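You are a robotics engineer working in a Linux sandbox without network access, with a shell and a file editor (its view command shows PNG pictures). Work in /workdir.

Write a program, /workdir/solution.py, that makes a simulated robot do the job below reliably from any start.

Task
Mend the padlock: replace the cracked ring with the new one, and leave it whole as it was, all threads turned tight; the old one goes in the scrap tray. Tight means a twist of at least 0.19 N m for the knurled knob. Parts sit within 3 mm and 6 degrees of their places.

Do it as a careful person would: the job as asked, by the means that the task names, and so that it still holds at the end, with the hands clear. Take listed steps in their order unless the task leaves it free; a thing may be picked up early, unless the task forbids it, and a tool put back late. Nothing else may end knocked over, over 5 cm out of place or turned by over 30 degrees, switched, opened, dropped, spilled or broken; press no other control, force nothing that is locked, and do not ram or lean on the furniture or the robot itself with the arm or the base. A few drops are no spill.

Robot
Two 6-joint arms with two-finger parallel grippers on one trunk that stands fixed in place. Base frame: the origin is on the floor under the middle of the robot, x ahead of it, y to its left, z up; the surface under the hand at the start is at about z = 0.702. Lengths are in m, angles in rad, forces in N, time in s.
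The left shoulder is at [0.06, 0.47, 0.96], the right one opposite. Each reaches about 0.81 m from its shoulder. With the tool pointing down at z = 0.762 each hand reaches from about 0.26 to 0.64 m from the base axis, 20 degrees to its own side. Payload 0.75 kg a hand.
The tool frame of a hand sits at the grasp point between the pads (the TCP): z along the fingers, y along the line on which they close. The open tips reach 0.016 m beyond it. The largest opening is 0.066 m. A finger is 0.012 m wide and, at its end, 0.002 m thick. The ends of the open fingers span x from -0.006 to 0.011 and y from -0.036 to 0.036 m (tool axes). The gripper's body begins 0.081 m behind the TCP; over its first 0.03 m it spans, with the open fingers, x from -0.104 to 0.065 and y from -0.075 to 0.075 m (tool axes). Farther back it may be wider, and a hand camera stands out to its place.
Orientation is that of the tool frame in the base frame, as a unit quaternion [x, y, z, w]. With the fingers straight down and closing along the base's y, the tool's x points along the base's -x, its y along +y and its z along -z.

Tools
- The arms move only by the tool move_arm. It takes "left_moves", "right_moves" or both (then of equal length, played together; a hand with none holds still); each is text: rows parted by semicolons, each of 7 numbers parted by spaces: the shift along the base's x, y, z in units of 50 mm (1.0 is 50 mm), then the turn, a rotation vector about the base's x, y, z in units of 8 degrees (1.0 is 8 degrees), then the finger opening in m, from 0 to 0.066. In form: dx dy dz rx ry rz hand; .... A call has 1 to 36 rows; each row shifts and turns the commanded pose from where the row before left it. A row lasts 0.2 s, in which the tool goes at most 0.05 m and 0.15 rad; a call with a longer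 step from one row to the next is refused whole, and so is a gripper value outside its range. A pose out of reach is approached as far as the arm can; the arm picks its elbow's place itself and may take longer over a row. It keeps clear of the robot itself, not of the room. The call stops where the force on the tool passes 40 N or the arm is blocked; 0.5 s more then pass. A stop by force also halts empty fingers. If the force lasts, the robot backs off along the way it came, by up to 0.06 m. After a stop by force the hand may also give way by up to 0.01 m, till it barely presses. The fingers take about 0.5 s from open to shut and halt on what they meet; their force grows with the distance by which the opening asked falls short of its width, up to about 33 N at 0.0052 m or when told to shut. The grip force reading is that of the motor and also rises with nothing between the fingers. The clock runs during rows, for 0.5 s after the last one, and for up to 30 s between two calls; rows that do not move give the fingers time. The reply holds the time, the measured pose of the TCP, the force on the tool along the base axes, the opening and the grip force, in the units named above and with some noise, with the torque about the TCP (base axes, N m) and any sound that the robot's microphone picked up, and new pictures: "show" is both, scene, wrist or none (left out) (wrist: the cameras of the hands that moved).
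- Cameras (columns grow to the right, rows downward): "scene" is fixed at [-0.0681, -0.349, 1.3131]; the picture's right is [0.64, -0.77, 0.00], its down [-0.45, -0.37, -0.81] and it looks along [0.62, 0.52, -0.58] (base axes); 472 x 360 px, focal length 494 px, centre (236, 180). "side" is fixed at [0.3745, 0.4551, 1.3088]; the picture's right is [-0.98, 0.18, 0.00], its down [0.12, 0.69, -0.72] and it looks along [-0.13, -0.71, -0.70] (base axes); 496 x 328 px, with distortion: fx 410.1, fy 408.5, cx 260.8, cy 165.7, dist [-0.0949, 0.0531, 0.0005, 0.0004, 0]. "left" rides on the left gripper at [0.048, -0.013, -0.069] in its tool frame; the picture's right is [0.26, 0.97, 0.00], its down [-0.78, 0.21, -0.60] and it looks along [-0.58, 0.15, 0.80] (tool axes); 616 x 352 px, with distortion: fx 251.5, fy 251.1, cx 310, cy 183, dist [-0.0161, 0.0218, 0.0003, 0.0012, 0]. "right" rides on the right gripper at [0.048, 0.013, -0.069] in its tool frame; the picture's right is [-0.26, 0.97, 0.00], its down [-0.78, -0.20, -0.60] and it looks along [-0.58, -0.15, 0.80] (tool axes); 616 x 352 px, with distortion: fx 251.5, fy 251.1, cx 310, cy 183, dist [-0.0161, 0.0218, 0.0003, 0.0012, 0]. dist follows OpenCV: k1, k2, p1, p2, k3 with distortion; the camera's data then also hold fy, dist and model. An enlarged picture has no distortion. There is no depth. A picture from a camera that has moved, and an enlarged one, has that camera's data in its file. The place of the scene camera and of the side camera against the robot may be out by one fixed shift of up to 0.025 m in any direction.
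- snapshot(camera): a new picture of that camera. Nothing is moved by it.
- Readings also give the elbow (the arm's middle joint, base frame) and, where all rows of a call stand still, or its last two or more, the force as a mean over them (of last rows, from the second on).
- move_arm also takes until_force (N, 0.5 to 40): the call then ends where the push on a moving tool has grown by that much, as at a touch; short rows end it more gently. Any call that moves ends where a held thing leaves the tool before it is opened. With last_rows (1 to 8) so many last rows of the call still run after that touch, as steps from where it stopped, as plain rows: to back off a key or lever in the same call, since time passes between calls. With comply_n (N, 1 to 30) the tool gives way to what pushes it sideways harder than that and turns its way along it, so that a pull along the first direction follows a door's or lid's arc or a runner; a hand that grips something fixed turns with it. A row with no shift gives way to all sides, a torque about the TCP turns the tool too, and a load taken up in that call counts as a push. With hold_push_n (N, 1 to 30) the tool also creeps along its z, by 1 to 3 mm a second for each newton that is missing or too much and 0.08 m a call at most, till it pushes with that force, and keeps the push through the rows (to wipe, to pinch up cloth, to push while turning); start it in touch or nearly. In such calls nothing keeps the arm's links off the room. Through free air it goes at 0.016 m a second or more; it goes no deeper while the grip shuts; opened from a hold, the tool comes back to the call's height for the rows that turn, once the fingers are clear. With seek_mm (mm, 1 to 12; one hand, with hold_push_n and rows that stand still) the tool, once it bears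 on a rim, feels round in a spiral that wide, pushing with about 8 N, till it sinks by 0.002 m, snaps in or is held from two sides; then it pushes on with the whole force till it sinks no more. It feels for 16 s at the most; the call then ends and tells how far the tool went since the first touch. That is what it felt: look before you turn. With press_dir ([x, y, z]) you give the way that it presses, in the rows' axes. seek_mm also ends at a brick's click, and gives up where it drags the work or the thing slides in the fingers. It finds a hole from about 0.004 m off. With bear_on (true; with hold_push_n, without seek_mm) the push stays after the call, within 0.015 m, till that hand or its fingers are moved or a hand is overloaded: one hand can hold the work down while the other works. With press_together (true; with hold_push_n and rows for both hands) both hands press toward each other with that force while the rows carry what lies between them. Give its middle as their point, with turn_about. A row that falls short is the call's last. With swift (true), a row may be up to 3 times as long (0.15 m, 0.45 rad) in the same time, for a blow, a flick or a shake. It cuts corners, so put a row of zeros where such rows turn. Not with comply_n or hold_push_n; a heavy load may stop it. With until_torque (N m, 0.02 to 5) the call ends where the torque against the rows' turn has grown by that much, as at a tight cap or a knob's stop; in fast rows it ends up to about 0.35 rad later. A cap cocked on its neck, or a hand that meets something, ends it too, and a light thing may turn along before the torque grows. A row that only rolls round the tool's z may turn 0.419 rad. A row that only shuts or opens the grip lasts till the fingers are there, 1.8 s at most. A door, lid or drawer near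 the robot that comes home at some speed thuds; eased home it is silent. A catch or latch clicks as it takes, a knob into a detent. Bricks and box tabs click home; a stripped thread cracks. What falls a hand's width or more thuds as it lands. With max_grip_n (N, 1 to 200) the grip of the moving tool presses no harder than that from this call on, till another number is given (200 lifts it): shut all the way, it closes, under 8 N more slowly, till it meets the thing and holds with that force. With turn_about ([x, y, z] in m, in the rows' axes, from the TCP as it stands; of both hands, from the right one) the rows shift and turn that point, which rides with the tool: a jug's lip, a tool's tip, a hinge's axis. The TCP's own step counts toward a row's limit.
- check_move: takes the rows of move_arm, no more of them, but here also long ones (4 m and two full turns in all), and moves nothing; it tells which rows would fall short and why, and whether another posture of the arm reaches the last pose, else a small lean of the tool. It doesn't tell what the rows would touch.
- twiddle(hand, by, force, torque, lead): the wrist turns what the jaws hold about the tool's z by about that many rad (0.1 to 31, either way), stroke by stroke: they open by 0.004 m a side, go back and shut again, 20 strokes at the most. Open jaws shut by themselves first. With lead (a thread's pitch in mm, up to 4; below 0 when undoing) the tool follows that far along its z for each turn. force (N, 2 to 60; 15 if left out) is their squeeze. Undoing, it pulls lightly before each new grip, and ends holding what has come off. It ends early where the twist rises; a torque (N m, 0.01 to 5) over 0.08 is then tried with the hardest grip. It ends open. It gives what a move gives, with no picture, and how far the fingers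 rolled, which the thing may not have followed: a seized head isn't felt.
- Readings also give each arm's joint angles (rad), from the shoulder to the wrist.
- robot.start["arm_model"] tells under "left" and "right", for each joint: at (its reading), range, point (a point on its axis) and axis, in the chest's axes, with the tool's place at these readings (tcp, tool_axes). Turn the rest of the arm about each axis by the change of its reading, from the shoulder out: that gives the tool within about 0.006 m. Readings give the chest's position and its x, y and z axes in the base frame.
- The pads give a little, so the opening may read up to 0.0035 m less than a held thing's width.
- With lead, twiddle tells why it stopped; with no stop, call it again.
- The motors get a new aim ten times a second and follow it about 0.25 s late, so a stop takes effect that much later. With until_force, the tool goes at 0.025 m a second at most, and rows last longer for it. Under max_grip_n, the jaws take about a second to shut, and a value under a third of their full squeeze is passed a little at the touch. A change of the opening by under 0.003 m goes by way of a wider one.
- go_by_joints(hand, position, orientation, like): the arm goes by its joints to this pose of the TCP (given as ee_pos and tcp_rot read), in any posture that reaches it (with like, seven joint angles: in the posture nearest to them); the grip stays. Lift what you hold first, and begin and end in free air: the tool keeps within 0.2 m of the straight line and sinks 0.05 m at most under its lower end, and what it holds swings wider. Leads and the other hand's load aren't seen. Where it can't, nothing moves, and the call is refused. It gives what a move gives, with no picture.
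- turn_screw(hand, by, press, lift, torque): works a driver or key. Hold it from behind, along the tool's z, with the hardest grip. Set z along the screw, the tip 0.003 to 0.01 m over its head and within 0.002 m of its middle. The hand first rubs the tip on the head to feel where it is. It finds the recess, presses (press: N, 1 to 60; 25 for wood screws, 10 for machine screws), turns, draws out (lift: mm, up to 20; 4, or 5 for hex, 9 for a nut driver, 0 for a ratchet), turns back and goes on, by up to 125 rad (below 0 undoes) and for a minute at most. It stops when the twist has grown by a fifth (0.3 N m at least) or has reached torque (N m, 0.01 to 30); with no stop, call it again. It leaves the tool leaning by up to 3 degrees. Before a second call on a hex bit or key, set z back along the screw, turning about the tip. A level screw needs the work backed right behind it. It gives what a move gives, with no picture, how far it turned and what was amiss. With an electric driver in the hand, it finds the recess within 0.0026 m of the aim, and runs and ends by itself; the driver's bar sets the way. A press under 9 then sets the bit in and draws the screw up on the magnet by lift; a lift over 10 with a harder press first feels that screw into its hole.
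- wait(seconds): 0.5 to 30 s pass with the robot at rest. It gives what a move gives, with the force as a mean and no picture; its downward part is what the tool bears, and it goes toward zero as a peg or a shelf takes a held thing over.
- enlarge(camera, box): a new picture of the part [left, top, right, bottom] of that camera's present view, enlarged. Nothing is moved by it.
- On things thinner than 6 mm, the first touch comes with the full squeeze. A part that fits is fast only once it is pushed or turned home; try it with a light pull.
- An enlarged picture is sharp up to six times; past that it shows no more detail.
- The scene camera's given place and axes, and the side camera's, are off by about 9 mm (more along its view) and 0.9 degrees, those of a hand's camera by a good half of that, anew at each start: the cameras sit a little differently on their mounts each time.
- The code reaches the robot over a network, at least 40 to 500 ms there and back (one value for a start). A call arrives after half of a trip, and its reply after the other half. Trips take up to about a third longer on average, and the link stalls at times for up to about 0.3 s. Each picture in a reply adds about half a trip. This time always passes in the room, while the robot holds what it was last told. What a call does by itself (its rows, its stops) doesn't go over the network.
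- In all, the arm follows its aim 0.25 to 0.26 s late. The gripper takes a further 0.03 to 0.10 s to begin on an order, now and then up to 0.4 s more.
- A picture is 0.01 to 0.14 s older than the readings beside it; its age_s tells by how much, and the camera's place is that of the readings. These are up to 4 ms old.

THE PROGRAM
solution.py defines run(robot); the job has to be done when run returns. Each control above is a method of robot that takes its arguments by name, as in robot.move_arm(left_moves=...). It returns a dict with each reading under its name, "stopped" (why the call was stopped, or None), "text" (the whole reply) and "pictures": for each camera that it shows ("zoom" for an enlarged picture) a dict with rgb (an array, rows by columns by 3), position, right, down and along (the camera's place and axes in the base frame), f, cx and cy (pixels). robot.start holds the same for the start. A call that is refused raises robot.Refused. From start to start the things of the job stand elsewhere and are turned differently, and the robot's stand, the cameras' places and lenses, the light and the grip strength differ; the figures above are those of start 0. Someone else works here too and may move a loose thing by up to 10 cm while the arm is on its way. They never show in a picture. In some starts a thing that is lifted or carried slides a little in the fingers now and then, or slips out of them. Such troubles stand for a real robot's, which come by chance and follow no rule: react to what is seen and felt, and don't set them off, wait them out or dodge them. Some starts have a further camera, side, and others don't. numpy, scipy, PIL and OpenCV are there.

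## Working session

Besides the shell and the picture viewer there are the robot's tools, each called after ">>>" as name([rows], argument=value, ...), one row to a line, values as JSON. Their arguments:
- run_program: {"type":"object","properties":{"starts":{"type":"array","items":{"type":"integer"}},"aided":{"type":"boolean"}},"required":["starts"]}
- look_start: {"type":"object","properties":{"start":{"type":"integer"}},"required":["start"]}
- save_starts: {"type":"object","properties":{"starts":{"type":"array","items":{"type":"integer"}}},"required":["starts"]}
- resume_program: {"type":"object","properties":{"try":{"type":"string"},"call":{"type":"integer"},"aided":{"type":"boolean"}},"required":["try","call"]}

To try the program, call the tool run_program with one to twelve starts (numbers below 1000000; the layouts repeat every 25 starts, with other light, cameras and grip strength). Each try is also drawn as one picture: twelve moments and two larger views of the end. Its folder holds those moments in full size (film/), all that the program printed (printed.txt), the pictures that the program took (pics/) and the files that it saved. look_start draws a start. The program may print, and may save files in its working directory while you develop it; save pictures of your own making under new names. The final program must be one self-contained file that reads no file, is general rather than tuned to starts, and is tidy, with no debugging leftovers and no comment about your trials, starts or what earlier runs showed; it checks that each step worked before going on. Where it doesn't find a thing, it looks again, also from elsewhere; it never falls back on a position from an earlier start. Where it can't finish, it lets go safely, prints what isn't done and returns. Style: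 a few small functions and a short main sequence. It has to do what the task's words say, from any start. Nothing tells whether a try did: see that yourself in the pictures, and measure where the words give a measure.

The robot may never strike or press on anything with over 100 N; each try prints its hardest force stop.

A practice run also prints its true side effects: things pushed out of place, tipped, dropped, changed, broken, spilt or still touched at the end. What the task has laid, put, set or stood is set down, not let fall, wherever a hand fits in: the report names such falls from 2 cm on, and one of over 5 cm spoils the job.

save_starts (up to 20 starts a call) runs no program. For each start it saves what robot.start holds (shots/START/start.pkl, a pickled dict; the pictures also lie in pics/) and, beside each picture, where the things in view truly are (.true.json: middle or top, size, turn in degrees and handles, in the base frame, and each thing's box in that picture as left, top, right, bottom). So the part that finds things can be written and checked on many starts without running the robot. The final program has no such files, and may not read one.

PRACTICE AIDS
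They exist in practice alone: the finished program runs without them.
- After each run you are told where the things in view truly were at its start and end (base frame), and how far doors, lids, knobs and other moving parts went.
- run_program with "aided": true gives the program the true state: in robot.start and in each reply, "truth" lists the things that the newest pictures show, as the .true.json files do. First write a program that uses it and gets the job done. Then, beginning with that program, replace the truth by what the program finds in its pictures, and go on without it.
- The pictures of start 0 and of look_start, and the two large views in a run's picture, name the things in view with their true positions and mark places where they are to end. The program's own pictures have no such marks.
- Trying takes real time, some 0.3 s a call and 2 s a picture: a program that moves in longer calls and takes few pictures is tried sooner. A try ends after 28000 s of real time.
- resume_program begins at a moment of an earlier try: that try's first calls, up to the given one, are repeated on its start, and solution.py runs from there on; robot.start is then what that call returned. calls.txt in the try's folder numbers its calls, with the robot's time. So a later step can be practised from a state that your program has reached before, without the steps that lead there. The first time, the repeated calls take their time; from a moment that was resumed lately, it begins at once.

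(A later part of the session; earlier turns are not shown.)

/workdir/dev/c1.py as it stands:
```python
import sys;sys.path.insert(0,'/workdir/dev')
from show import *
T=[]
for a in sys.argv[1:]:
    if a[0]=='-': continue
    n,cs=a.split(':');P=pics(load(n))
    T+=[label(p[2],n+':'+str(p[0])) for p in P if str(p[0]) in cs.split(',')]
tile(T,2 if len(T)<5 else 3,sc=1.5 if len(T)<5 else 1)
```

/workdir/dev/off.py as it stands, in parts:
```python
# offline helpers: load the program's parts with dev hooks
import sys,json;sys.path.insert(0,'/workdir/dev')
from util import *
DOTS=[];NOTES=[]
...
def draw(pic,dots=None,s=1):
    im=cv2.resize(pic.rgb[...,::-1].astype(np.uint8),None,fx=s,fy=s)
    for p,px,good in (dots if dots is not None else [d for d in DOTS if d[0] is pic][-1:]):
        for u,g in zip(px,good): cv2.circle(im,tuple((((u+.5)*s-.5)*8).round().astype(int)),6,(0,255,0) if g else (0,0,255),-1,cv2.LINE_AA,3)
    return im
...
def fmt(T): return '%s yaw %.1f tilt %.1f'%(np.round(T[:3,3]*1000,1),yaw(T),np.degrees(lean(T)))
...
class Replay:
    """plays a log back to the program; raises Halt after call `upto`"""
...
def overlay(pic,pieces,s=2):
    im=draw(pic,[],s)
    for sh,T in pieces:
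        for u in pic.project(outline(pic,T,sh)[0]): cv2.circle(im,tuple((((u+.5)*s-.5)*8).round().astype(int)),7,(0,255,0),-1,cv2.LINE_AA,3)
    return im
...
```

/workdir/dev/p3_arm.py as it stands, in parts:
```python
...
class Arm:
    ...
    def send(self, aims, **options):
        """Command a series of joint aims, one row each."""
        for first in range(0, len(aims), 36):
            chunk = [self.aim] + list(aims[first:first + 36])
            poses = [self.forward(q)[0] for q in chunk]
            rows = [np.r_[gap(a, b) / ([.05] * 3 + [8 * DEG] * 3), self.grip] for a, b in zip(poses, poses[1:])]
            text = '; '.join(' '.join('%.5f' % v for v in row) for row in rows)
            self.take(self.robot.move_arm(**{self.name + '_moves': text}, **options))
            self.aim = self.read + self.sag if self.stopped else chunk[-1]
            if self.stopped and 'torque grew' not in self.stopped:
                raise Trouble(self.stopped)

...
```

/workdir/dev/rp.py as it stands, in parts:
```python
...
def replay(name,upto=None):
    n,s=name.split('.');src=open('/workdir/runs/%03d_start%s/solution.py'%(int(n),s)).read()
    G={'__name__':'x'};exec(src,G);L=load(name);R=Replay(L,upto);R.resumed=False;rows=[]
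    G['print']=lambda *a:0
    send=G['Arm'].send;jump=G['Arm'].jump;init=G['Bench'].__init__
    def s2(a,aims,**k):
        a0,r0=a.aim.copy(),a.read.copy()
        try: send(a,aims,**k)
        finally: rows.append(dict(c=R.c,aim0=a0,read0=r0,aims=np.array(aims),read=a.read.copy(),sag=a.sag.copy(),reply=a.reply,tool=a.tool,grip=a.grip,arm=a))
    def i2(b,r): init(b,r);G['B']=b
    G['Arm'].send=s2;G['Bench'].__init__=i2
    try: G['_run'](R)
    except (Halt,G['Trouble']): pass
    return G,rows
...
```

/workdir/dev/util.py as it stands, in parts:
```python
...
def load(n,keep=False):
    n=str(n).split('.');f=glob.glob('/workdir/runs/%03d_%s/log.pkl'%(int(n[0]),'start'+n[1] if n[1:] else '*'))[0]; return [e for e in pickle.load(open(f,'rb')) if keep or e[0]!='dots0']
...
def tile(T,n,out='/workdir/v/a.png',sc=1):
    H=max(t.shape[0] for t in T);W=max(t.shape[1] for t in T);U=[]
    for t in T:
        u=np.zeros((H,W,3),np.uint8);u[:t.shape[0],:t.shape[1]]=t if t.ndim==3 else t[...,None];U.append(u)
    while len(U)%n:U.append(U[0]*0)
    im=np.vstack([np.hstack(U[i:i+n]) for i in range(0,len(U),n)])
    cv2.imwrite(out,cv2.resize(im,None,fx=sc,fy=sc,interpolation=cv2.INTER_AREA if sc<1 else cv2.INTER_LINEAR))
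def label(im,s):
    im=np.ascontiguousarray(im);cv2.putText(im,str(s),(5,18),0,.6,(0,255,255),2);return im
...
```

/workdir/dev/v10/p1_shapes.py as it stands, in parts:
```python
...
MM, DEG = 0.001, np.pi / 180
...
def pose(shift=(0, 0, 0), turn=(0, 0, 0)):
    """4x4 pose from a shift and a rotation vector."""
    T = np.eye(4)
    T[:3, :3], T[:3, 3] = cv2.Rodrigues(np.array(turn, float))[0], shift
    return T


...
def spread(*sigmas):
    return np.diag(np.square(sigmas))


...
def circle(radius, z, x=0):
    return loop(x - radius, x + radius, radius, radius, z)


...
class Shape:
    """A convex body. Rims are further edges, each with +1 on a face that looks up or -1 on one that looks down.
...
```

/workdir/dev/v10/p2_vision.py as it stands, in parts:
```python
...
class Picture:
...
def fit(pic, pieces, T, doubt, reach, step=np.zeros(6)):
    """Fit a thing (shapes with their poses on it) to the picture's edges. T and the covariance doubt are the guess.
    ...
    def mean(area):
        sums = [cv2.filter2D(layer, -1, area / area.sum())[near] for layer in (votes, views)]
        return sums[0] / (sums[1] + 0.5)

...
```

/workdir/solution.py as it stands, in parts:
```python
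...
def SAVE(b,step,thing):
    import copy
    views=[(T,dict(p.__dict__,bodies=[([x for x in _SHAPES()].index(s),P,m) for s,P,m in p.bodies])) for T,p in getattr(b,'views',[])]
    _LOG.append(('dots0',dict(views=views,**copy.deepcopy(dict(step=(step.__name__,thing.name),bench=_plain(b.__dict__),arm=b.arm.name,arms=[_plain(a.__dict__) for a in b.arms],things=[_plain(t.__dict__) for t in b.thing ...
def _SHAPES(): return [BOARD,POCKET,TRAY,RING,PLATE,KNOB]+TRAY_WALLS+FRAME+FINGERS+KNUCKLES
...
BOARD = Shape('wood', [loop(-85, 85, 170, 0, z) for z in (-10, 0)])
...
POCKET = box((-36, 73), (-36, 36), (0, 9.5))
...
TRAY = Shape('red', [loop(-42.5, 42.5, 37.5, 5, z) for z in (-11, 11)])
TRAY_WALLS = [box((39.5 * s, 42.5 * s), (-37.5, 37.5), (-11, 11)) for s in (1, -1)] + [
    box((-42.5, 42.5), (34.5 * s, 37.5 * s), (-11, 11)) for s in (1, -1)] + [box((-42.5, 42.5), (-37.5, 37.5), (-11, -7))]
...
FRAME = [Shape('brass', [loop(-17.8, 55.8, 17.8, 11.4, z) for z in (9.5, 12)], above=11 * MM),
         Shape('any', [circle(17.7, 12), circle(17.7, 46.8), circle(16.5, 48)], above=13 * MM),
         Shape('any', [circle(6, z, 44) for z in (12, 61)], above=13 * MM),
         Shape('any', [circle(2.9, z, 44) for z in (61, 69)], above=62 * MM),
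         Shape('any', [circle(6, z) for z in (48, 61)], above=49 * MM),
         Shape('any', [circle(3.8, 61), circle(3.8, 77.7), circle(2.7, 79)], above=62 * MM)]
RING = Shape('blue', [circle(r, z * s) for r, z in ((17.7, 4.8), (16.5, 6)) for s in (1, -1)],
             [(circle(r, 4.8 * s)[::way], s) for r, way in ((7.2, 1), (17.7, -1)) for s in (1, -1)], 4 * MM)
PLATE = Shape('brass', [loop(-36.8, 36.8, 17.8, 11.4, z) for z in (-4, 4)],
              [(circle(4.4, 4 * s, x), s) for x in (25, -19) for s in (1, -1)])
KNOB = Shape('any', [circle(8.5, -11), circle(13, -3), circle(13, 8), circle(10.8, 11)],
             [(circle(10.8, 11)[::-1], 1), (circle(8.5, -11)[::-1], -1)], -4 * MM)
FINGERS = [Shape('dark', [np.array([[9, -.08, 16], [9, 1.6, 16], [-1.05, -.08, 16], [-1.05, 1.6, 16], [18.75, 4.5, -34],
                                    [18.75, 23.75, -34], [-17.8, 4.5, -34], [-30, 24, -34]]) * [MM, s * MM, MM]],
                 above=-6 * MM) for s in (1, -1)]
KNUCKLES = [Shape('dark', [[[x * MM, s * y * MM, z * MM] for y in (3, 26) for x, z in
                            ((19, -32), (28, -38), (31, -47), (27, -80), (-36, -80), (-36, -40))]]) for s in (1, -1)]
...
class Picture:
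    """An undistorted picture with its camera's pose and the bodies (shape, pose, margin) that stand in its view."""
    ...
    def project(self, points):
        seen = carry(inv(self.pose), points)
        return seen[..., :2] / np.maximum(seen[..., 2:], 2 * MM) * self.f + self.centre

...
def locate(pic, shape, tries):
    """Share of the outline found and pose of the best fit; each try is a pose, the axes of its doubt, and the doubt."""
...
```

```bash
cd /workdir && cat > dev/grab.py <<'E'
# replay a run and pickle every locate() problem: grab.py RUN.START ...
import sys;sys.path.insert(0,'/workdir/dev')
from util import *
from off import Replay,Halt
for name in sys.argv[1:]:
    n,s=name.split('.');src=open('/workdir/runs/%03d_start%s/solution.py'%(int(n),s)).read()
    G={'__name__':'x'};exec(src,G);L=load(name);R=Replay(L);R.resumed=False;out=[];G['print']=lambda *a:0
    loc=G['locate'];SH=G['_SHAPES']();init=G['Bench'].__init__
    def i2(b,r): init(b,r);G['B']=b
    G['Bench'].__init__=i2
    def l2(pic,shape,tries,*a):
        res=loc(pic,shape,tries,*a);tr={t['name']:t for t in R.calls[R.c-1][2].get('truth') or []}
        out.append(dict(c=R.c,pic=dict(pic.__dict__,rgb=pic.rgb.astype('f2'),bodies=[(SH.index(s),P,m) for s,P,m in pic.bodies]),shape=SH.index(shape),tries=tries,res=res,truth=tr,tool=G['B'].arm.tool,held=bool(G['B'].load)));return res
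    G['locate']=l2
    try: G['_run'](R)
    except (Halt,Exception) as e: print(name,repr(e))
    pickle.dump(out,open('/workdir/dev/loc/%s.pkl'%name,'wb'))
E
cat >> dev/off.py <<'E'
def SH(): return [BOARD,POCKET,TRAY,RING,PLATE,KNOB]+TRAY_WALLS+FRAME+FINGERS+KNUCKLES
def problems(name):
    P=pickle.load(open('/workdir/dev/loc/%s.pkl'%name,'rb'))
    for p in P:
        d=p['pic'];pic=Picture.__new__(Picture);pic.__dict__.update(d);pic.rgb=d['rgb'].astype('f');pic.bodies=[(SH()[i],T,m) for i,T,m in d['bodies']];p['pic']=pic;p['name']=name
    return P
def crop(pic,pieces,at,half=70,s=4):
    im=overlay(pic,pieces,s);u=(pic.project(at)*s).astype(int)
    return cv2.getRectSubPix(im,(2*half*s,2*half*s),(float(u[0]),float(u[1])))
E
mkdir -p dev/loc; export OMP_NUM_THREADS=1 OPENBLAS_NUM_THREADS=1; (time python3 dev/grab.py 18.2 18.0 18.22 18.1 ) 2>&1 | grep -v '^$\|user\|sys' & python3 dev/grab.py 18.20 18.7; wait
cat > /tmp/a.py <<'E'
exec(open('/workdir/dev/off.py').read())
T=[]
for name,cs in(('18.2',(9,19,206,214)),('18.20',(216,225)),('18.0',(9,)),('18.22',(9,))):
    for p in problems(name):
        if p['c'] in cs:
            T.append(label(crop(p['pic'],[(KNOB,p['res'][1])],p['res'][1][:3,3],62,3),'%s %d z%.1f %.2f'%(name,p['c'],p['res'][1][2,3]*1e3,p['res'][0])))
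tile(T,4)
E
python3 /tmp/a.py
```

```text
18.0 Halt()
18.22 Halt()
18.1 Trouble('a pose is out of reach')
real	0m59.100s
18.7 Trouble('no success with the new ring')
```

View /workdir/v/a.png

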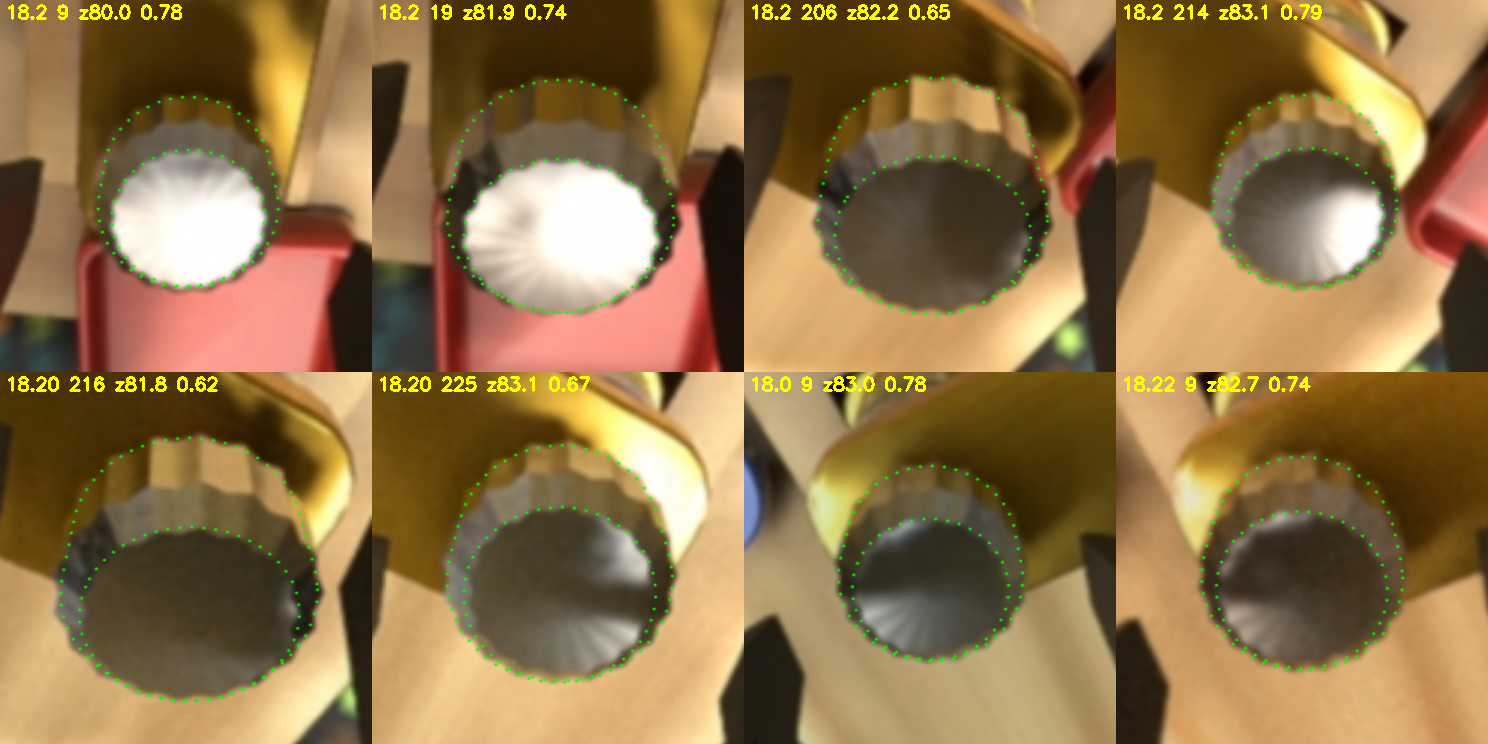

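```bash
cd /workdir && export OMP_NUM_THREADS=1 OPENBLAS_NUM_THREADS=1; cat > /tmp/a.py <<'E'
exec(open('/workdir/dev/off.py').read())
DEBUG=lambda *a:None
P=[p for n in '18.2 18.20 18.1 18.7 18.0 18.22'.split() for p in problems(n) if p['shape']==5 and 'knurled knob' in p['truth']]
P=P[::2];print(len(P))
def ev(R,r,zl,zc,mid,show=False):
    K=Shape('any',[circle(8.5,-11),circle(R,zl),circle(R,zc),circle(r,11)],[(circle(r,11)[::-1],1),(circle(8.5,-11)[::-1],-1)]+[(circle(R-.15,zc)[::-1],1)]*mid,(zl-1)*MM)
    E=[];S=[]
    for p in P:
        T=p['res'][1].copy();T[:3,:3]=np.eye(3);z=p['truth']['knurled knob']['centre'][2]-.712
        step,_,share=fit(p['pic'],[(K,np.eye(4))],T,spread(*[.004]*3,*[1e-4]*3),5);E.append((T[2,3]+step[2]-z)*1e3);S.append(share)
    print(R,r,zl,zc,mid,'z %.2f sd %.2f share %.3f min %.2f'%(np.mean(E),np.std(E),np.mean(S),min(S)))
for a in [(13,10.8,-3,8,0),(13.3,10.8,-3,8,0),(13.3,10.8,-3,8,1),(13.3,11,-3,8,1),(13.3,10.6,-3,8,1),(13.3,10.8,-2,8,1),(13.3,10.8,-1,8,1),(13.3,10.8,-3,7,1),(13.3,10.8,-2,7,1),(13.3,10.8,-2,6,1),(13.3,10.8,-2,5,1),(13.5,10.8,-2,6,1),(13.5,10.8,-2,7,1),(13.5,10.6,-1,7,1)]: ev(*a)
E
python3 /tmp/a.py
```

```text
38
13 10.8 -3 8 0 z 1.18 sd 1.25 share 0.709 min 0.50
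13.3 10.8 -3 8 0 z 0.63 sd 0.66 share 0.797 min 0.51
13.3 10.8 -3 8 1 z 1.29 sd 0.71 share 0.729 min 0.55
13.3 11 -3 8 1 z 0.99 sd 1.04 share 0.656 min 0.54
13.3 10.6 -3 8 1 z 1.77 sd 0.44 share 0.788 min 0.52
13.3 10.8 -2 8 1 z 1.63 sd 0.69 share 0.745 min 0.54
13.3 10.8 -1 8 1 z 1.94 sd 0.67 share 0.715 min 0.54
13.3 10.8 -3 7 1 z 1.57 sd 1.54 share 0.736 min 0.58
13.3 10.8 -2 7 1 z 1.85 sd 1.55 share 0.717 min 0.59
13.3 10.8 -2 6 1 z 1.82 sd 2.27 share 0.658 min 0.42
13.3 10.8 -2 5 1 z 1.28 sd 1.93 share 0.613 min 0.44
13.5 10.8 -2 6 1 z 1.44 sd 1.80 share 0.668 min 0.47
13.5 10.8 -2 7 1 z 1.24 sd 1.18 share 0.751 min 0.56
13.5 10.6 -1 7 1 z 1.92 sd 0.71 share 0.753 min 0.53
```

```bash
cd /workdir && python3 dev/log.py 18.7 72 115 -q -t -m | grep -v 'follow\|learn\|# lower ' | sed 's/new \[[^|]*|//; s/knob \[[^|]*|//; s/plate \[[^|]*|//; s/move_arm//; s/the commanded.*//; s/ M \[.*\] g/ g/' | cut -c1-170
```

```text
72  143.5 l [0.4471, 0.2789, 0.7288] F [-3.5, 1.0, 3.0] g 0.0357 33.6 j3 1.74 j6 0.18  
72   # lowered miss=[ 0.1  0.1 -1. ][ 0.  -0.2  0.1]
73  144.6 l [0.4484, 0.2779, 0.7288] F [-2.23, 0.64, 3.75] g 0.0416 0.0 j3 1.74 j6 0.18  
74  146.3 l [0.4472, 0.279, 0.7656] F [0.3, 0.0, -2.3] g 0.0416 0.1 j3 1.75 j6 0.17  
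75      T    cracked [0.425, 0.15, 0.766] -89.0/0 | frame [0.443, 0.151, 0.751] -89.0/0
75   # frame T=[0. 0. 0.] yaw 0.0 tilt 0.0 share=0
76      T    cracked [0.425, 0.15, 0.766] -89.0/0 | frame [0.443, 0.151, 0.751] -89.0/0
76   # inspect thing=end plate step=[ 0.1 -0.2 -0.4][0.8 0.7 0.2] share=0.8592 T=[ 20.  129.8   4.3] yaw -15.1 tilt 0.0
76   # STEP step=set_aside thing=end plate
76   # STEP step=scrap thing=cracked ring
77  149.6 l [0.4287, 0.1523, 0.8136] F [-2.3, 3.0, -0.4] g 0.0497 0.0 j3 1.45 j6 0.44  
78      T    cracked [0.425, 0.15, 0.766] -89.0/0 | frame [0.443, 0.151, 0.751] -89.0/0
78   # frame T=[-0.3  0.3  0. ] yaw -0.3 tilt 0.0 share=0.7021
79      T    cracked [0.425, 0.15, 0.766] -89.0/0 | frame [0.443, 0.151, 0.751] -89.0/0
79   # inspect thing=cracked ring step=[-3.6  1.8 -1.3][15.4  1.7 -0. ] share=0.6026 T=[-3.6  1.8 52.7] yaw 0.2 tilt 15.5
79   # pick T=[-3.6  1.8 52.7] yaw 0.2 tilt 15.5 tool=[ 0.2 -2.6 65.3] yaw 165.7 tilt 164.5
80  152.1 l [0.4259, 0.1484, 0.7898] F [-1.3, 1.8, -0.1] g 0.0497 0.1 j3 1.22 j6 0.57  
81  153.4 l [0.4265, 0.1485, 0.7758] F [0.6, -1.0, 1.2] g 0.0497 0.2 j3 1.22 j6 0.58  
82  155.0 l [0.4261, 0.1478, 0.7752] F [-0.18, -0.24, 1.61] g 0.0345 32.7 j3 1.22 j6 0.58  
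83  157.3 l [0.4232, 0.1503, 0.804] F [-0.2, -0.8, -5.9] g 0.0343 33.2 j3 1.22 j6 0.56  
83   # lifted pull=5.9
84      T    cracked [0.421, 0.153, 0.795] -90.0/2 | frame [0.44, 0.155, 0.779] -90.0/4
84   # frame T=[-0.3  0.3  0. ] yaw -0.3 tilt 0.0 share=0.3953
85      T    cracked [0.421, 0.153, 0.795] -90.0/2 | frame [0.44, 0.154, 0.779] -90.0/4
85   # inspect thing=cracked ring step=[ 5.5 -0.2 -0.4][-5.4 -4.2 -0.8] share=0.4637 T=[-1.6  3.6 81. ] yaw -0.8 tilt 10.9
85   # TROUBLE why=the cracked ring is not where it should be
86  160.1 l [0.4218, 0.1518, 0.8475] F [-0.1, 0.5, -5.9] g 0.0343 33.1 j3 1.18 j6 0.53  
87 go_by_joints 161.0 l [0.4221, 0.1512, 0.8469] F [-1.3, 0.5, -2.8] g 0.0343 33.0 j3 1.18 j6 0.53  
87   # STEP step=scrap thing=cracked ring
88  163.4 l [0.4347, 0.0393, 0.7823] F [-4.1, 7.2, 12.7] g 0.0336 33.0 j3 0.91 j6 0.33  
89      T    cracked [0.432, 0.04, 0.78] -102.0/18 | frame [0.454, 0.036, 0.771] -99.0/19
90      T    cracked [0.432, 0.04, 0.78] -102.0/18 | frame [0.454, 0.036, 0.771] -99.0/19
90   # inspect thing=scrap tray step=[ 6.7 -1.2  2.6][ 1.1 -1.3  0.9] share=0.3067 T=[   6.7 -112.4   13.6] yaw -89.1 tilt 1.7
90   # TROUBLE why=the scrap tray is not where it should be
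91  166.2 l [0.4296, 0.042, 0.8157] F [0.8, -0.6, -5.8] g 0.0334 32.6 j3 0.89 j6 0.33  
92 go_by_joints 167.1 l [0.4299, 0.0414, 0.815] F [0.7, 0.6, -2.0] g 0.0334 33.2 j3 0.89 j6 0.33  
92   # STEP step=scrap thing=cracked ring
93  168.7 l [0.408, 0.0565, 0.8431] F [4.1, -4.9, -4.1] g 0.0334 33.7 j3 1.05 j6 0.07  
94      T    cracked [0.405, 0.058, 0.84] -117.0/15 | frame [0.424, 0.047, 0.827] -118.0/10
94   # frame T=[-0.3  0.3  0. ] yaw -0.3 tilt 0.0 share=0.2576
95      T    cracked [0.405, 0.058, 0.84] -117.0/15 | frame [0.424, 0.047, 0.827] -118.0/10
95   # inspect thing=scrap tray step=[ 7.6 -8.5 -0. ][ 0. -0. -0.] share=0.4088 T=[   7.6 -119.7   11. ] yaw -90.0 tilt 0.0
96  171.4 l [0.3956, 0.0688, 0.9007] F [3.2, -3.9, -4.1] g 0.0334 33.0 j3 1.11 j6 0.07  
97      T    cracked [0.393, 0.07, 0.898] -117.0/16 | frame [0.412, 0.059, 0.885] -118.0/11
97   # frame T=[-0.3  0.3  0. ] yaw -0.3 tilt 0.0 share=0.3091
97   # match thing=scrap tray score=0.2139 T=[  -2.4 -203.    11. ] yaw -52.5 tilt 0.0
98  174.5 l [0.3251, 0.073, 0.9068] F [1.9, -3.8, -4.3] g 0.0334 32.8 j3 1.39 j6 -0.09  
99      T    cracked [0.322, 0.074, 0.905] -132.0/16 | frame [0.338, 0.058, 0.891] -134.0/11
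99   # frame T=[-0.3  0.3  0. ] yaw -0.3 tilt 0.0 share=0.2157
99   # match thing=scrap tray score=0.2257 T=[ -4.8 120.8  11. ] yaw 60.0 tilt 0.0
100  178.7 l [0.463, 0.0805, 0.9023] F [-2.7, 2.4, -3.8] g 0.0334 32.9 j3 0.94 j6 -0.04  
101      T    cracked [0.461, 0.081, 0.9] -117.0/20 | frame [0.481, 0.069, 0.887] -119.0/15
101   # match thing=scrap tray score=0.3244 T=[   4.8 -123.3   11. ] yaw -90.0 tilt 0.0
102  182.9 l [0.3964, 0.187, 0.9103] F [2.9, -2.7, -4.1] g 0.0334 33.3 j3 1.59 j6 -0.10  
103      T    cracked [0.394, 0.187, 0.908] -117.0/16 | frame [0.413, 0.176, 0.893] -119.0/11
103   # frame T=[-0.3  0.3  0. ] yaw -0.3 tilt 0.0 share=0.2963
103   # match thing=scrap tray score=0.3269 T=[   4.8 -123.3   11. ] yaw -90.0 tilt 0.0
104  188.1 l [0.3872, -0.0148, 0.8964] F [-3.3, 4.5, -4.9] g 0.0334 32.5 j3 0.89 j6 -0.09  
105      T    cracked [0.385, -0.013, 0.893] -131.0/24 | frame [0.402, -0.031, 0.881] -134.0/19
105   # frame T=[-0.3  0.3  0. ] yaw -0.3 tilt 0.0 share=0
105   # match thing=scrap tray score=0.4518 T=[   4.8 -123.3   11. ] yaw -90.0 tilt 0.0
106  192.7 l [0.4159, 0.0416, 0.8563] F [-0.8, 0.3, -3.0] g 0.0334 33.0 j3 0.93 j6 0.07  
107      T    cracked [0.413, 0.044, 0.853] -117.0/15 | frame [0.433, 0.033, 0.836] -120.0/10
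107   # frame T=[-0.3  0.3  0. ] yaw -0.3 tilt 0.0 share=0.2676
108      T    cracked [0.413, 0.044, 0.853] -117.0/15 | frame [0.433, 0.033, 0.836] -119.0/10
108   # inspect thing=scrap tray step=[ 1.5 -1.5 -1.8][-3.6 -0.7 -1.1] share=0.6633 T=[   6.3 -124.7    9.2] yaw -91.1 tilt 3.7
109  195.7 l [0.4368, 0.0173, 0.7854] F [-5.1, 5.1, 10.0] g 0.0334 32.9 j3 0.73 j6 0.07  
110      T    cracked [0.434, 0.019, 0.783] -117.0/17 | frame [0.456, 0.009, 0.769] -116.0/18
111      T    cracked [0.434, 0.019, 0.782] -117.0/17 | frame [0.456, 0.008, 0.769] -116.0/18
111   # inspect thing=scrap tray step=[-1.7 -6.5 -3.4][6.7 0.4 2.5] share=0.4671 T=[   4.6 -131.3    5.8] yaw -88.6 tilt 3.1
111   # TROUBLE why=the scrap tray is not where it should be
112  198.5 l [0.4347, 0.0201, 0.8206] F [1.8, -0.5, -4.7] g 0.0334 32.9 j3 0.69 j6 0.07  
113 go_by_joints 199.4 l [0.4345, 0.0199, 0.8199] F [-0.6, 0.6, -3.4] g 0.0334 33.0 j3 0.70 j6 0.07  
113   # STEP step=scrap thing=cracked ring
114  201.0 l [0.4174, 0.041, 0.8476] F [2.8, -4.4, -4.2] g 0.0334 33.2 j3 0.92 j6 0.07  
115      T    cracked [0.414, 0.043, 0.845] -117.0/15 | frame [0.434, 0.031, 0.829] -122.0/10
115   # frame T=[-0.3  0.3  0. ] yaw -0.3 tilt 0.0 share=0.2078
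```

```bash
cd /workdir && python3 dev/c1.py 18.7:78,79 18.2:80 18.20:$(python3 dev/log.py 18.20 -q | grep -m1 'inspect thing=cracked' | cut -d' ' -f1) -n; python3 dev/log.py 18.7 55 80 -q | grep 'learn'
```

```text
55   # learn step=[-1.6  0.4  0.2][0.  0.1 0.1] share=0.9545
57   # learn step=[-0.   0.7  0.2][ 0.1 -0.   0.1] share=0.9419
63   # learn step=[ 0.1 -0.2 -0.1][-0.1 -0.   0. ] share=0.9333
75   # learn step=[-0.9  0.3  0. ][ 0.   0.  -0.1] share=0.9406
78   # learn step=[ 0.6 -0.2  0.1][-0.  -0.1 -0.1] share=0.9478Traceback (most recent call last):
  File "/workdir/dev/log.py", line 16, in <module>
    print(c,'  #',r['text'],' '.join('%s=%s'%(a,f(a,b)) for a,b in k.items()))
    ~~~~~^^^^^^^^^^^^^^^^^^^^^^^^^^^^^^^^^^^^^^^^^^^^^^^^^^^^^^^^^^^^^^^^^^^^^
BrokenPipeError: [Errno 32] Broken pipe
```

View /workdir/v/a.png

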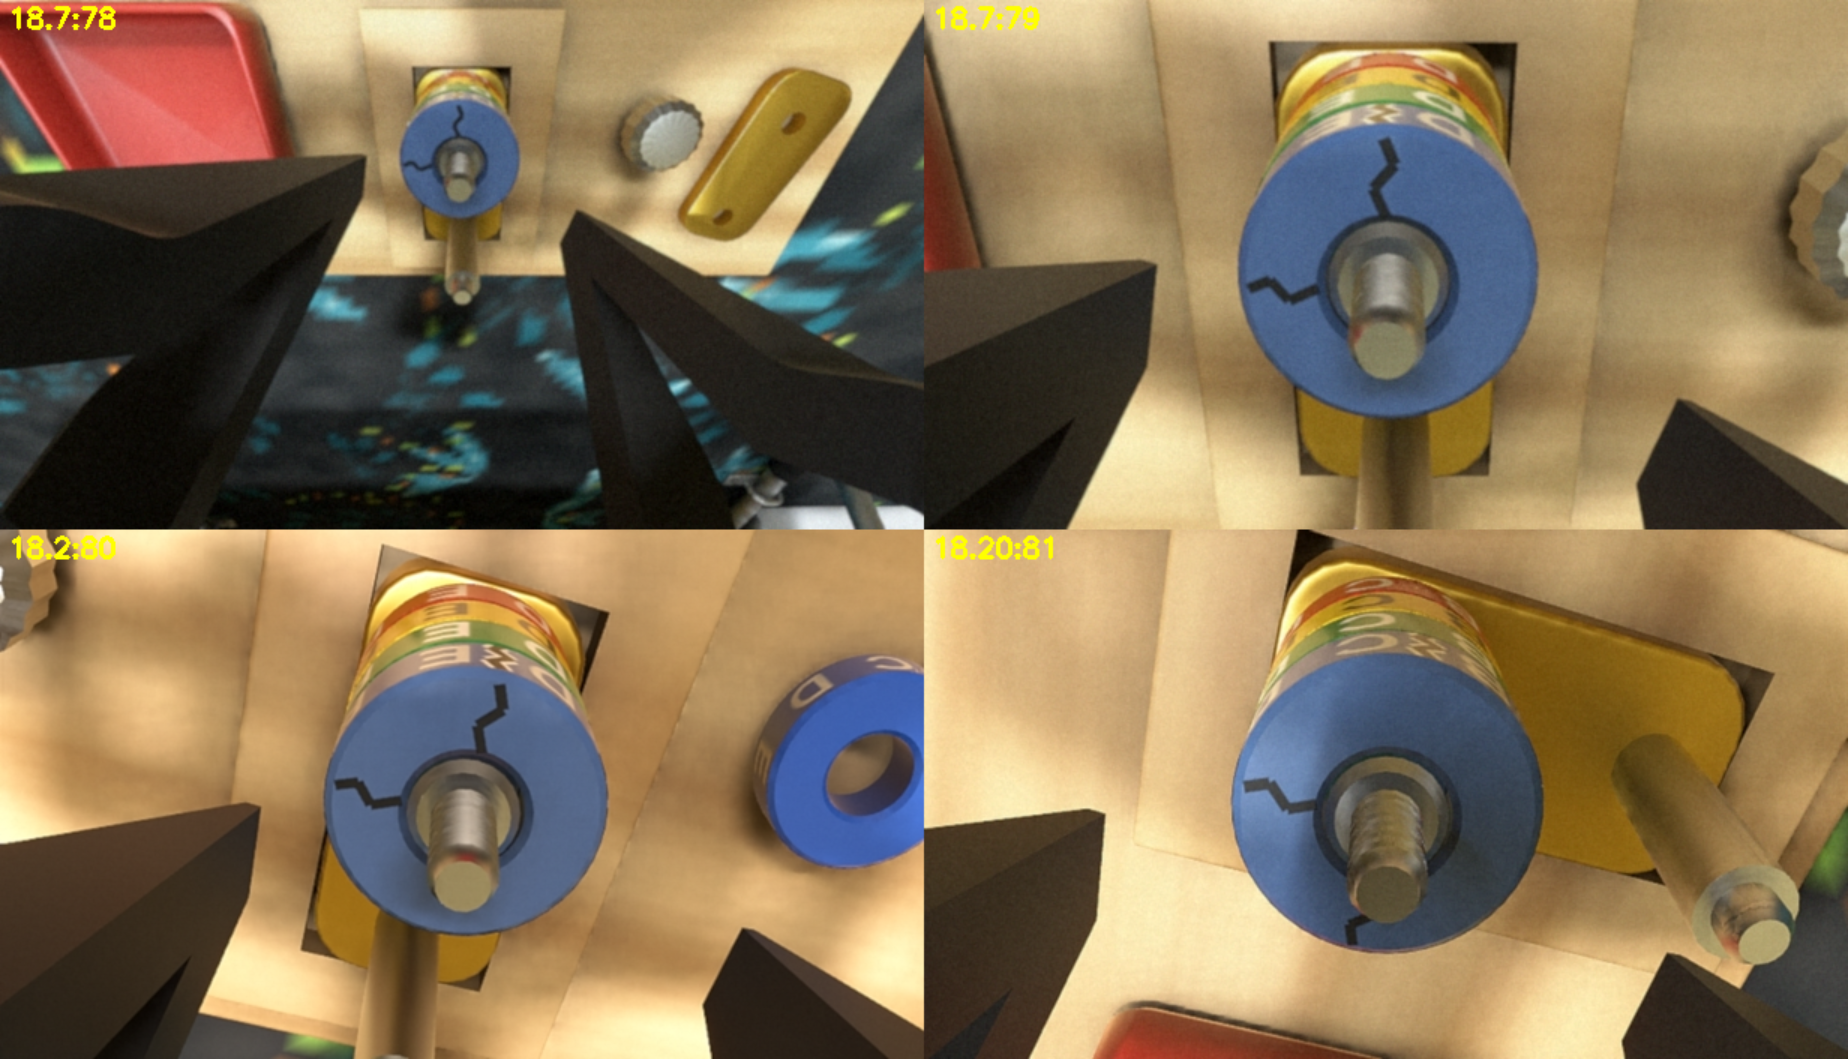

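```bash
cd /workdir && export OMP_NUM_THREADS=1 OPENBLAS_NUM_THREADS=1; cat > /tmp/a.py <<'E'
exec(open('/workdir/dev/off.py').read())
p=[p for p in problems('18.7') if p['c']==79][0]
for T,ax,d in p['tries']: print(fmt(T))
Ts=[]
for T,ax,d in p['tries']:
  for reach in (10,6,3):
    about=pose(T[:3,3])
    step,_,share=fit(p['pic'],[(RING,inv(about)@T)],about,d,reach);print(step,share);Ts.append(draw(p['pic'])[:,150:470])
tile(Ts,3,sc=1.5)
E
python3 /tmp/a.py
```

```text
[ 0.  0. 74.] yaw 0.0 tilt 0.0
[ 0.  0. 54.] yaw 0.0 tilt 0.0
[-0.0017 -0.0018  0.     -0.0002 -0.0003 -0.0902] 0.2603550295857988
[-0.0004 -0.0004 -0.0001  0.0003  0.      0.0133] 0.07885304659498207
[ 0.0002 -0.0002  0.0001 -0.0001  0.0001 -0.0196] 0.10320284697508897
[0. 0. 0. 0. 0. 0.] 0.0
[0. 0. 0. 0. 0. 0.] 0.0
[0. 0. 0. 0. 0. 0.] 0.0
```

View /workdir/v/a.png

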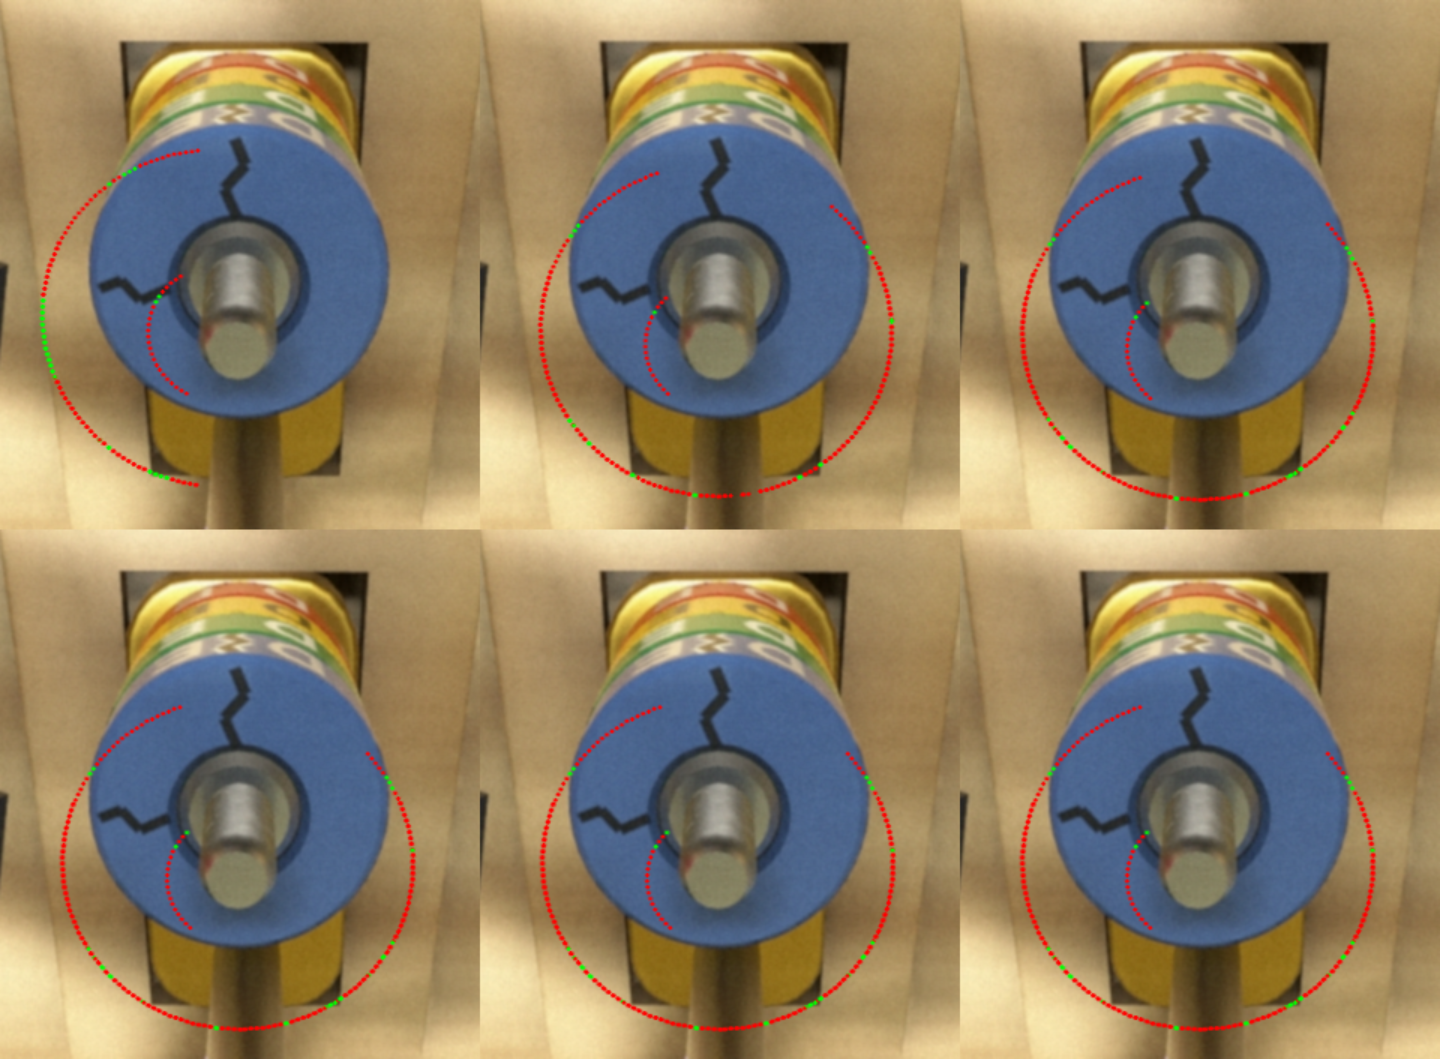

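```bash
cd /workdir && python3 dev/log.py 18.7 0 12 -q | grep -v 'follow\|frame T' | cut -c1-170; python3 dev/log.py 18.1 -q -t | grep -v 'follow\|learn\|frame T\|# lower ' | sed 's/new \[[^|]*|//; s/cracked \[[^|]*|//; s/plate \[[^|]*|//; s/move_arm//; s/the commanded.*//' | cut -c1-190 | grep 'thing=knob\|lowered\|TROUBLE\|letters' | tail -42 | head -32
```

```text
3   # learn step=[ 5.4 -1.7 -4.9][-0.  -0.1  0.1] share=0.916
3   # learn step=[ 7.5 -8.  -0.6][ 1.2 -0.6 -2.6] share=0.9231
7   # match thing=scrap tray score=0.6231 T=[   0.  -111.2   11. ] yaw -90.0 tilt 0.0
7   # learn step=[0.2 0.1 0.1][ 0. -0.  0.] share=0.9595
7   # learn step=[-0.4 -1.8 -0.2][-0.1 -0.2  0.2] share=0.9713
7   # learn step=[-0.2  1.9  0.1][ 0.3 -0.3 -0.1] share=0.9675
7   # learn step=[-0.7 -0.7  0.6][ 0.2 -0.5  0.1] share=0.939
7   # learn step=[ 1.3 -0.6 -0.4][-0.2  0.1 -0. ] share=0.975
7   # learn step=[-0.5  0.6  0.3][-0.2  0.  -0. ] share=0.9677
7   # match thing=scrap tray score=0.6087 T=[   0.  -111.2   11. ] yaw -90.0 tilt 0.0
7   # match thing=new ring score=0.449 T=[-116.1  -44.5    6. ] yaw 0.0 tilt 0.0
9   # learn step=[ 0.5  0.3 -0. ][-0.1  0.  -0.1] share=0.9741
10   # inspect thing=new ring step=[-1.4 -1.5 -1.2][29.1 -0.6  2.1] share=0.6792 T=[-1.4 -1.5 72.8] yaw 1.9 tilt 29.1
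10   # letters score=0.396 flip=1 turn=179 seen=0.2749
10   # STEP step=set_aside thing=knob
12   # learn step=[ 0.5 -0.4  0.3][-0.1 -0.1  0.1] share=0.9306
12   # inspect thing=knob step=[-0.3 -0.6  0.4][-0. -0. -0.] share=0.7284 T=[-0.3 -0.6 80.4] yaw -0.0 tilt 0.0
59   # inspect thing=knob step=[ 0.2 -0.7 -2.5][ 1.  -1.3  0.7] share=0.7143 T=[-0.1 78.5 10.9] yaw -80.6 tilt 0.1
59   # STEP step=set_aside thing=knob
77   # lowered miss=[-0.5  0.8 -1.6][0.3 0.1 0.1]
101   # lowered miss=[-0.1  0.  -2.9][ 0.3  0.  -0.1]
108   # letters score=0.7933 flip=0 turn=172 seen=0.3002
115   # letters score=0.7932 flip=0 turn=0 seen=0.2994
121   # lowered miss=[-1.2  0.5 -3.4][0.2 0.7 0.1]
125   # letters score=0.777 flip=0 turn=0 seen=0.3106
128   # letters score=0.8346 flip=0 turn=0 seen=0.2275
134   # letters score=0.8203 flip=0 turn=0 seen=0.2662
140   # lowered miss=[-1.5  0.9 -2.1][ 0.2  0.3 -0. ]
144   # letters score=0.8212 flip=0 turn=0 seen=0.2215
147   # letters score=0.8476 flip=0 turn=1 seen=0.2204
154   # letters score=0.8101 flip=0 turn=0 seen=0.2585
160   # lowered miss=[-0.2  0.6 -1.8][ 0.3 -0.1 -0.1]
164   # letters score=0.8363 flip=0 turn=1 seen=0.2227
167   # letters score=0.8491 flip=0 turn=0 seen=0.2009
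174   # letters score=0.8333 flip=0 turn=1 seen=0.2658
180   # lowered miss=[-0.3 -0.1 -2. ][0.2 0.3 0.1]
184   # letters score=0.8298 flip=0 turn=359 seen=0.2352
187   # letters score=0.8265 flip=0 turn=1 seen=0.2258
195   # letters score=0.8207 flip=0 turn=1 seen=0.2584
198   # letters score=0.6673 flip=0 turn=0 seen=0.2595
207   # lowered miss=[ -1.    0.5 -12.1][-0.1 -0.7 -0.1]
220   # lowered miss=[-1.  -0.8 -1.1][ 0.2 -1.5  0. ]
224   # letters score=0.8168 flip=0 turn=1 seen=0.2467
248   # lowered miss=[-0.4  0.3 -1.1][-0.2 -1.  -0.1]
252   # STEP step=screw_on thing=knob
254   # inspect thing=knob step=[ 5.7  2.8 -7.4][ 5.2 -8.2 -2.5] share=0.6512 T=[ 5.6 81.2  3.6] yaw -82.8 tilt 9.6
254   # TROUBLE why=the knob cannot be reached
257   # STEP step=screw_on thing=knob
257   # TROUBLE why=the knob cannot be reached
```

```bash
cd /workdir && export OMP_NUM_THREADS=1 OPENBLAS_NUM_THREADS=1; cat > /tmp/a.py <<'E'
exec(open('/workdir/dev/off.py').read())
P=[p for n in '18.2 18.20 18.1 18.7 18.0 18.22'.split() for p in problems(n) if p['shape']==5 and 'knurled knob' in p['truth']]
for p in P:
    if p['name']=='18.1' and p['c']==254: p['res']=(0,pose([0,.0785,.011]))
def ev(R,r,zl,zc,zt,mid,P=P[::2]):
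    K=Shape('any',[circle(8.5,-11),circle(R,zl),circle(R,zc),circle(r,zt)],[(circle(r,zt)[::-1],1),(circle(8.5,-11)[::-1],-1)]+[(circle(R,zc)[::-1],1)]*mid,(zl-1)*MM)
    E=[];S=[];I=[]
    for p in P:
        DOTS.clear()
        T=p['res'][1].copy();T[:3,:3]=np.eye(3);z=p['truth']['knurled knob']['centre'][2]-.712
        step,_,share=fit(p['pic'],[(K,np.eye(4))],T,spread(*[.004]*3,*[1e-4]*3),5);E.append((T[2,3]+step[2]-z)*1e3);S.append(share)
        if len(P)>50:
            u=p['pic'].project(T[:3,3])*3;I.append(label(cv2.getRectSubPix(draw(p['pic'],None,3),(330,330),tuple(u)),'%s %d %.2f'%(p['name'],p['c'],share)))
    print(R,r,zl,zc,zt,mid,'z %.2f sd %.2f share %.3f min %.2f'%(np.mean(E),np.std(E),np.mean(S),min(S)))
    if I: tile([I[i] for i in np.argsort(S)[:10]],5);print(np.sort(S).round(2))
for a in [(13.3,10.6,-3,8,11,0),(13.4,10.6,-3,8,11,0),(13.4,10.7,-3,8,11,0),(13.5,10.7,-3,8,11,0),(13.5,10.8,-3,8,11,0),(13.5,10.7,-3,8,11,1),(13.5,10.8,-3,8,11,1),(13.5,10.7,-2.5,7.7,11,1),(13.5,10.7,-2.2,7.7,11,1),(13.55,10.75,-3,7.5,11,1),(13.55,10.75,-3.5,7.5,11,1),(13.55,10.75,-2.5,7.5,11,1)]: ev(*a)
ev(13.5,10.75,-2.7,7.7,11,1,P)
E
python3 /tmp/a.py
```

```text
13.3 10.6 -3 8 11 0 z 1.28 sd 0.40 share 0.826 min 0.47
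13.4 10.6 -3 8 11 0 z 1.03 sd 0.37 share 0.830 min 0.49
13.4 10.7 -3 8 11 0 z 0.73 sd 0.42 share 0.827 min 0.48
13.5 10.7 -3 8 11 0 z 0.47 sd 0.33 share 0.836 min 0.48
13.5 10.8 -3 8 11 0 z 0.16 sd 0.41 share 0.828 min 0.52
13.5 10.7 -3 8 11 1 z 0.62 sd 0.26 share 0.841 min 0.52
13.5 10.8 -3 8 11 1 z 0.42 sd 0.34 share 0.829 min 0.55
13.5 10.7 -2.5 7.7 11 1 z 0.92 sd 0.39 share 0.854 min 0.55
13.5 10.7 -2.2 7.7 11 1 z 0.97 sd 0.39 share 0.849 min 0.54
13.55 10.75 -3 7.5 11 1 z 0.66 sd 0.54 share 0.840 min 0.57
13.55 10.75 -3.5 7.5 11 1 z 0.53 sd 0.44 share 0.822 min 0.53
13.55 10.75 -2.5 7.5 11 1 z 0.74 sd 0.46 share 0.842 min 0.51
13.5 10.75 -2.7 7.7 11 1 z 0.75 sd 0.38 share 0.848 min 0.52
[0.52 0.76 0.77 0.77 0.78 0.79 0.79 0.8  0.8  0.8  0.81 0.81 0.81 0.81 0.81 0.82 0.82 0.82 0.82 0.82 0.82 0.82 0.82 0.83 0.83 0.83 0.84 0.84 0.84 0.84 0.84 0.84 0.85 0.85 0.85 0.85 0.85 0.85 0.85 0.85 0.85 0.85 0.86
 0.86 0.86 0.87 0.87 0.87 0.88 0.88 0.88 0.88 0.88 0.88 0.88 0.88 0.89 0.89 0.89 0.89 0.89 0.89 0.89 0.89 0.9  0.9  0.9  0.9  0.9  0.9  0.9  0.9  0.9  0.91 0.91 0.92]
```

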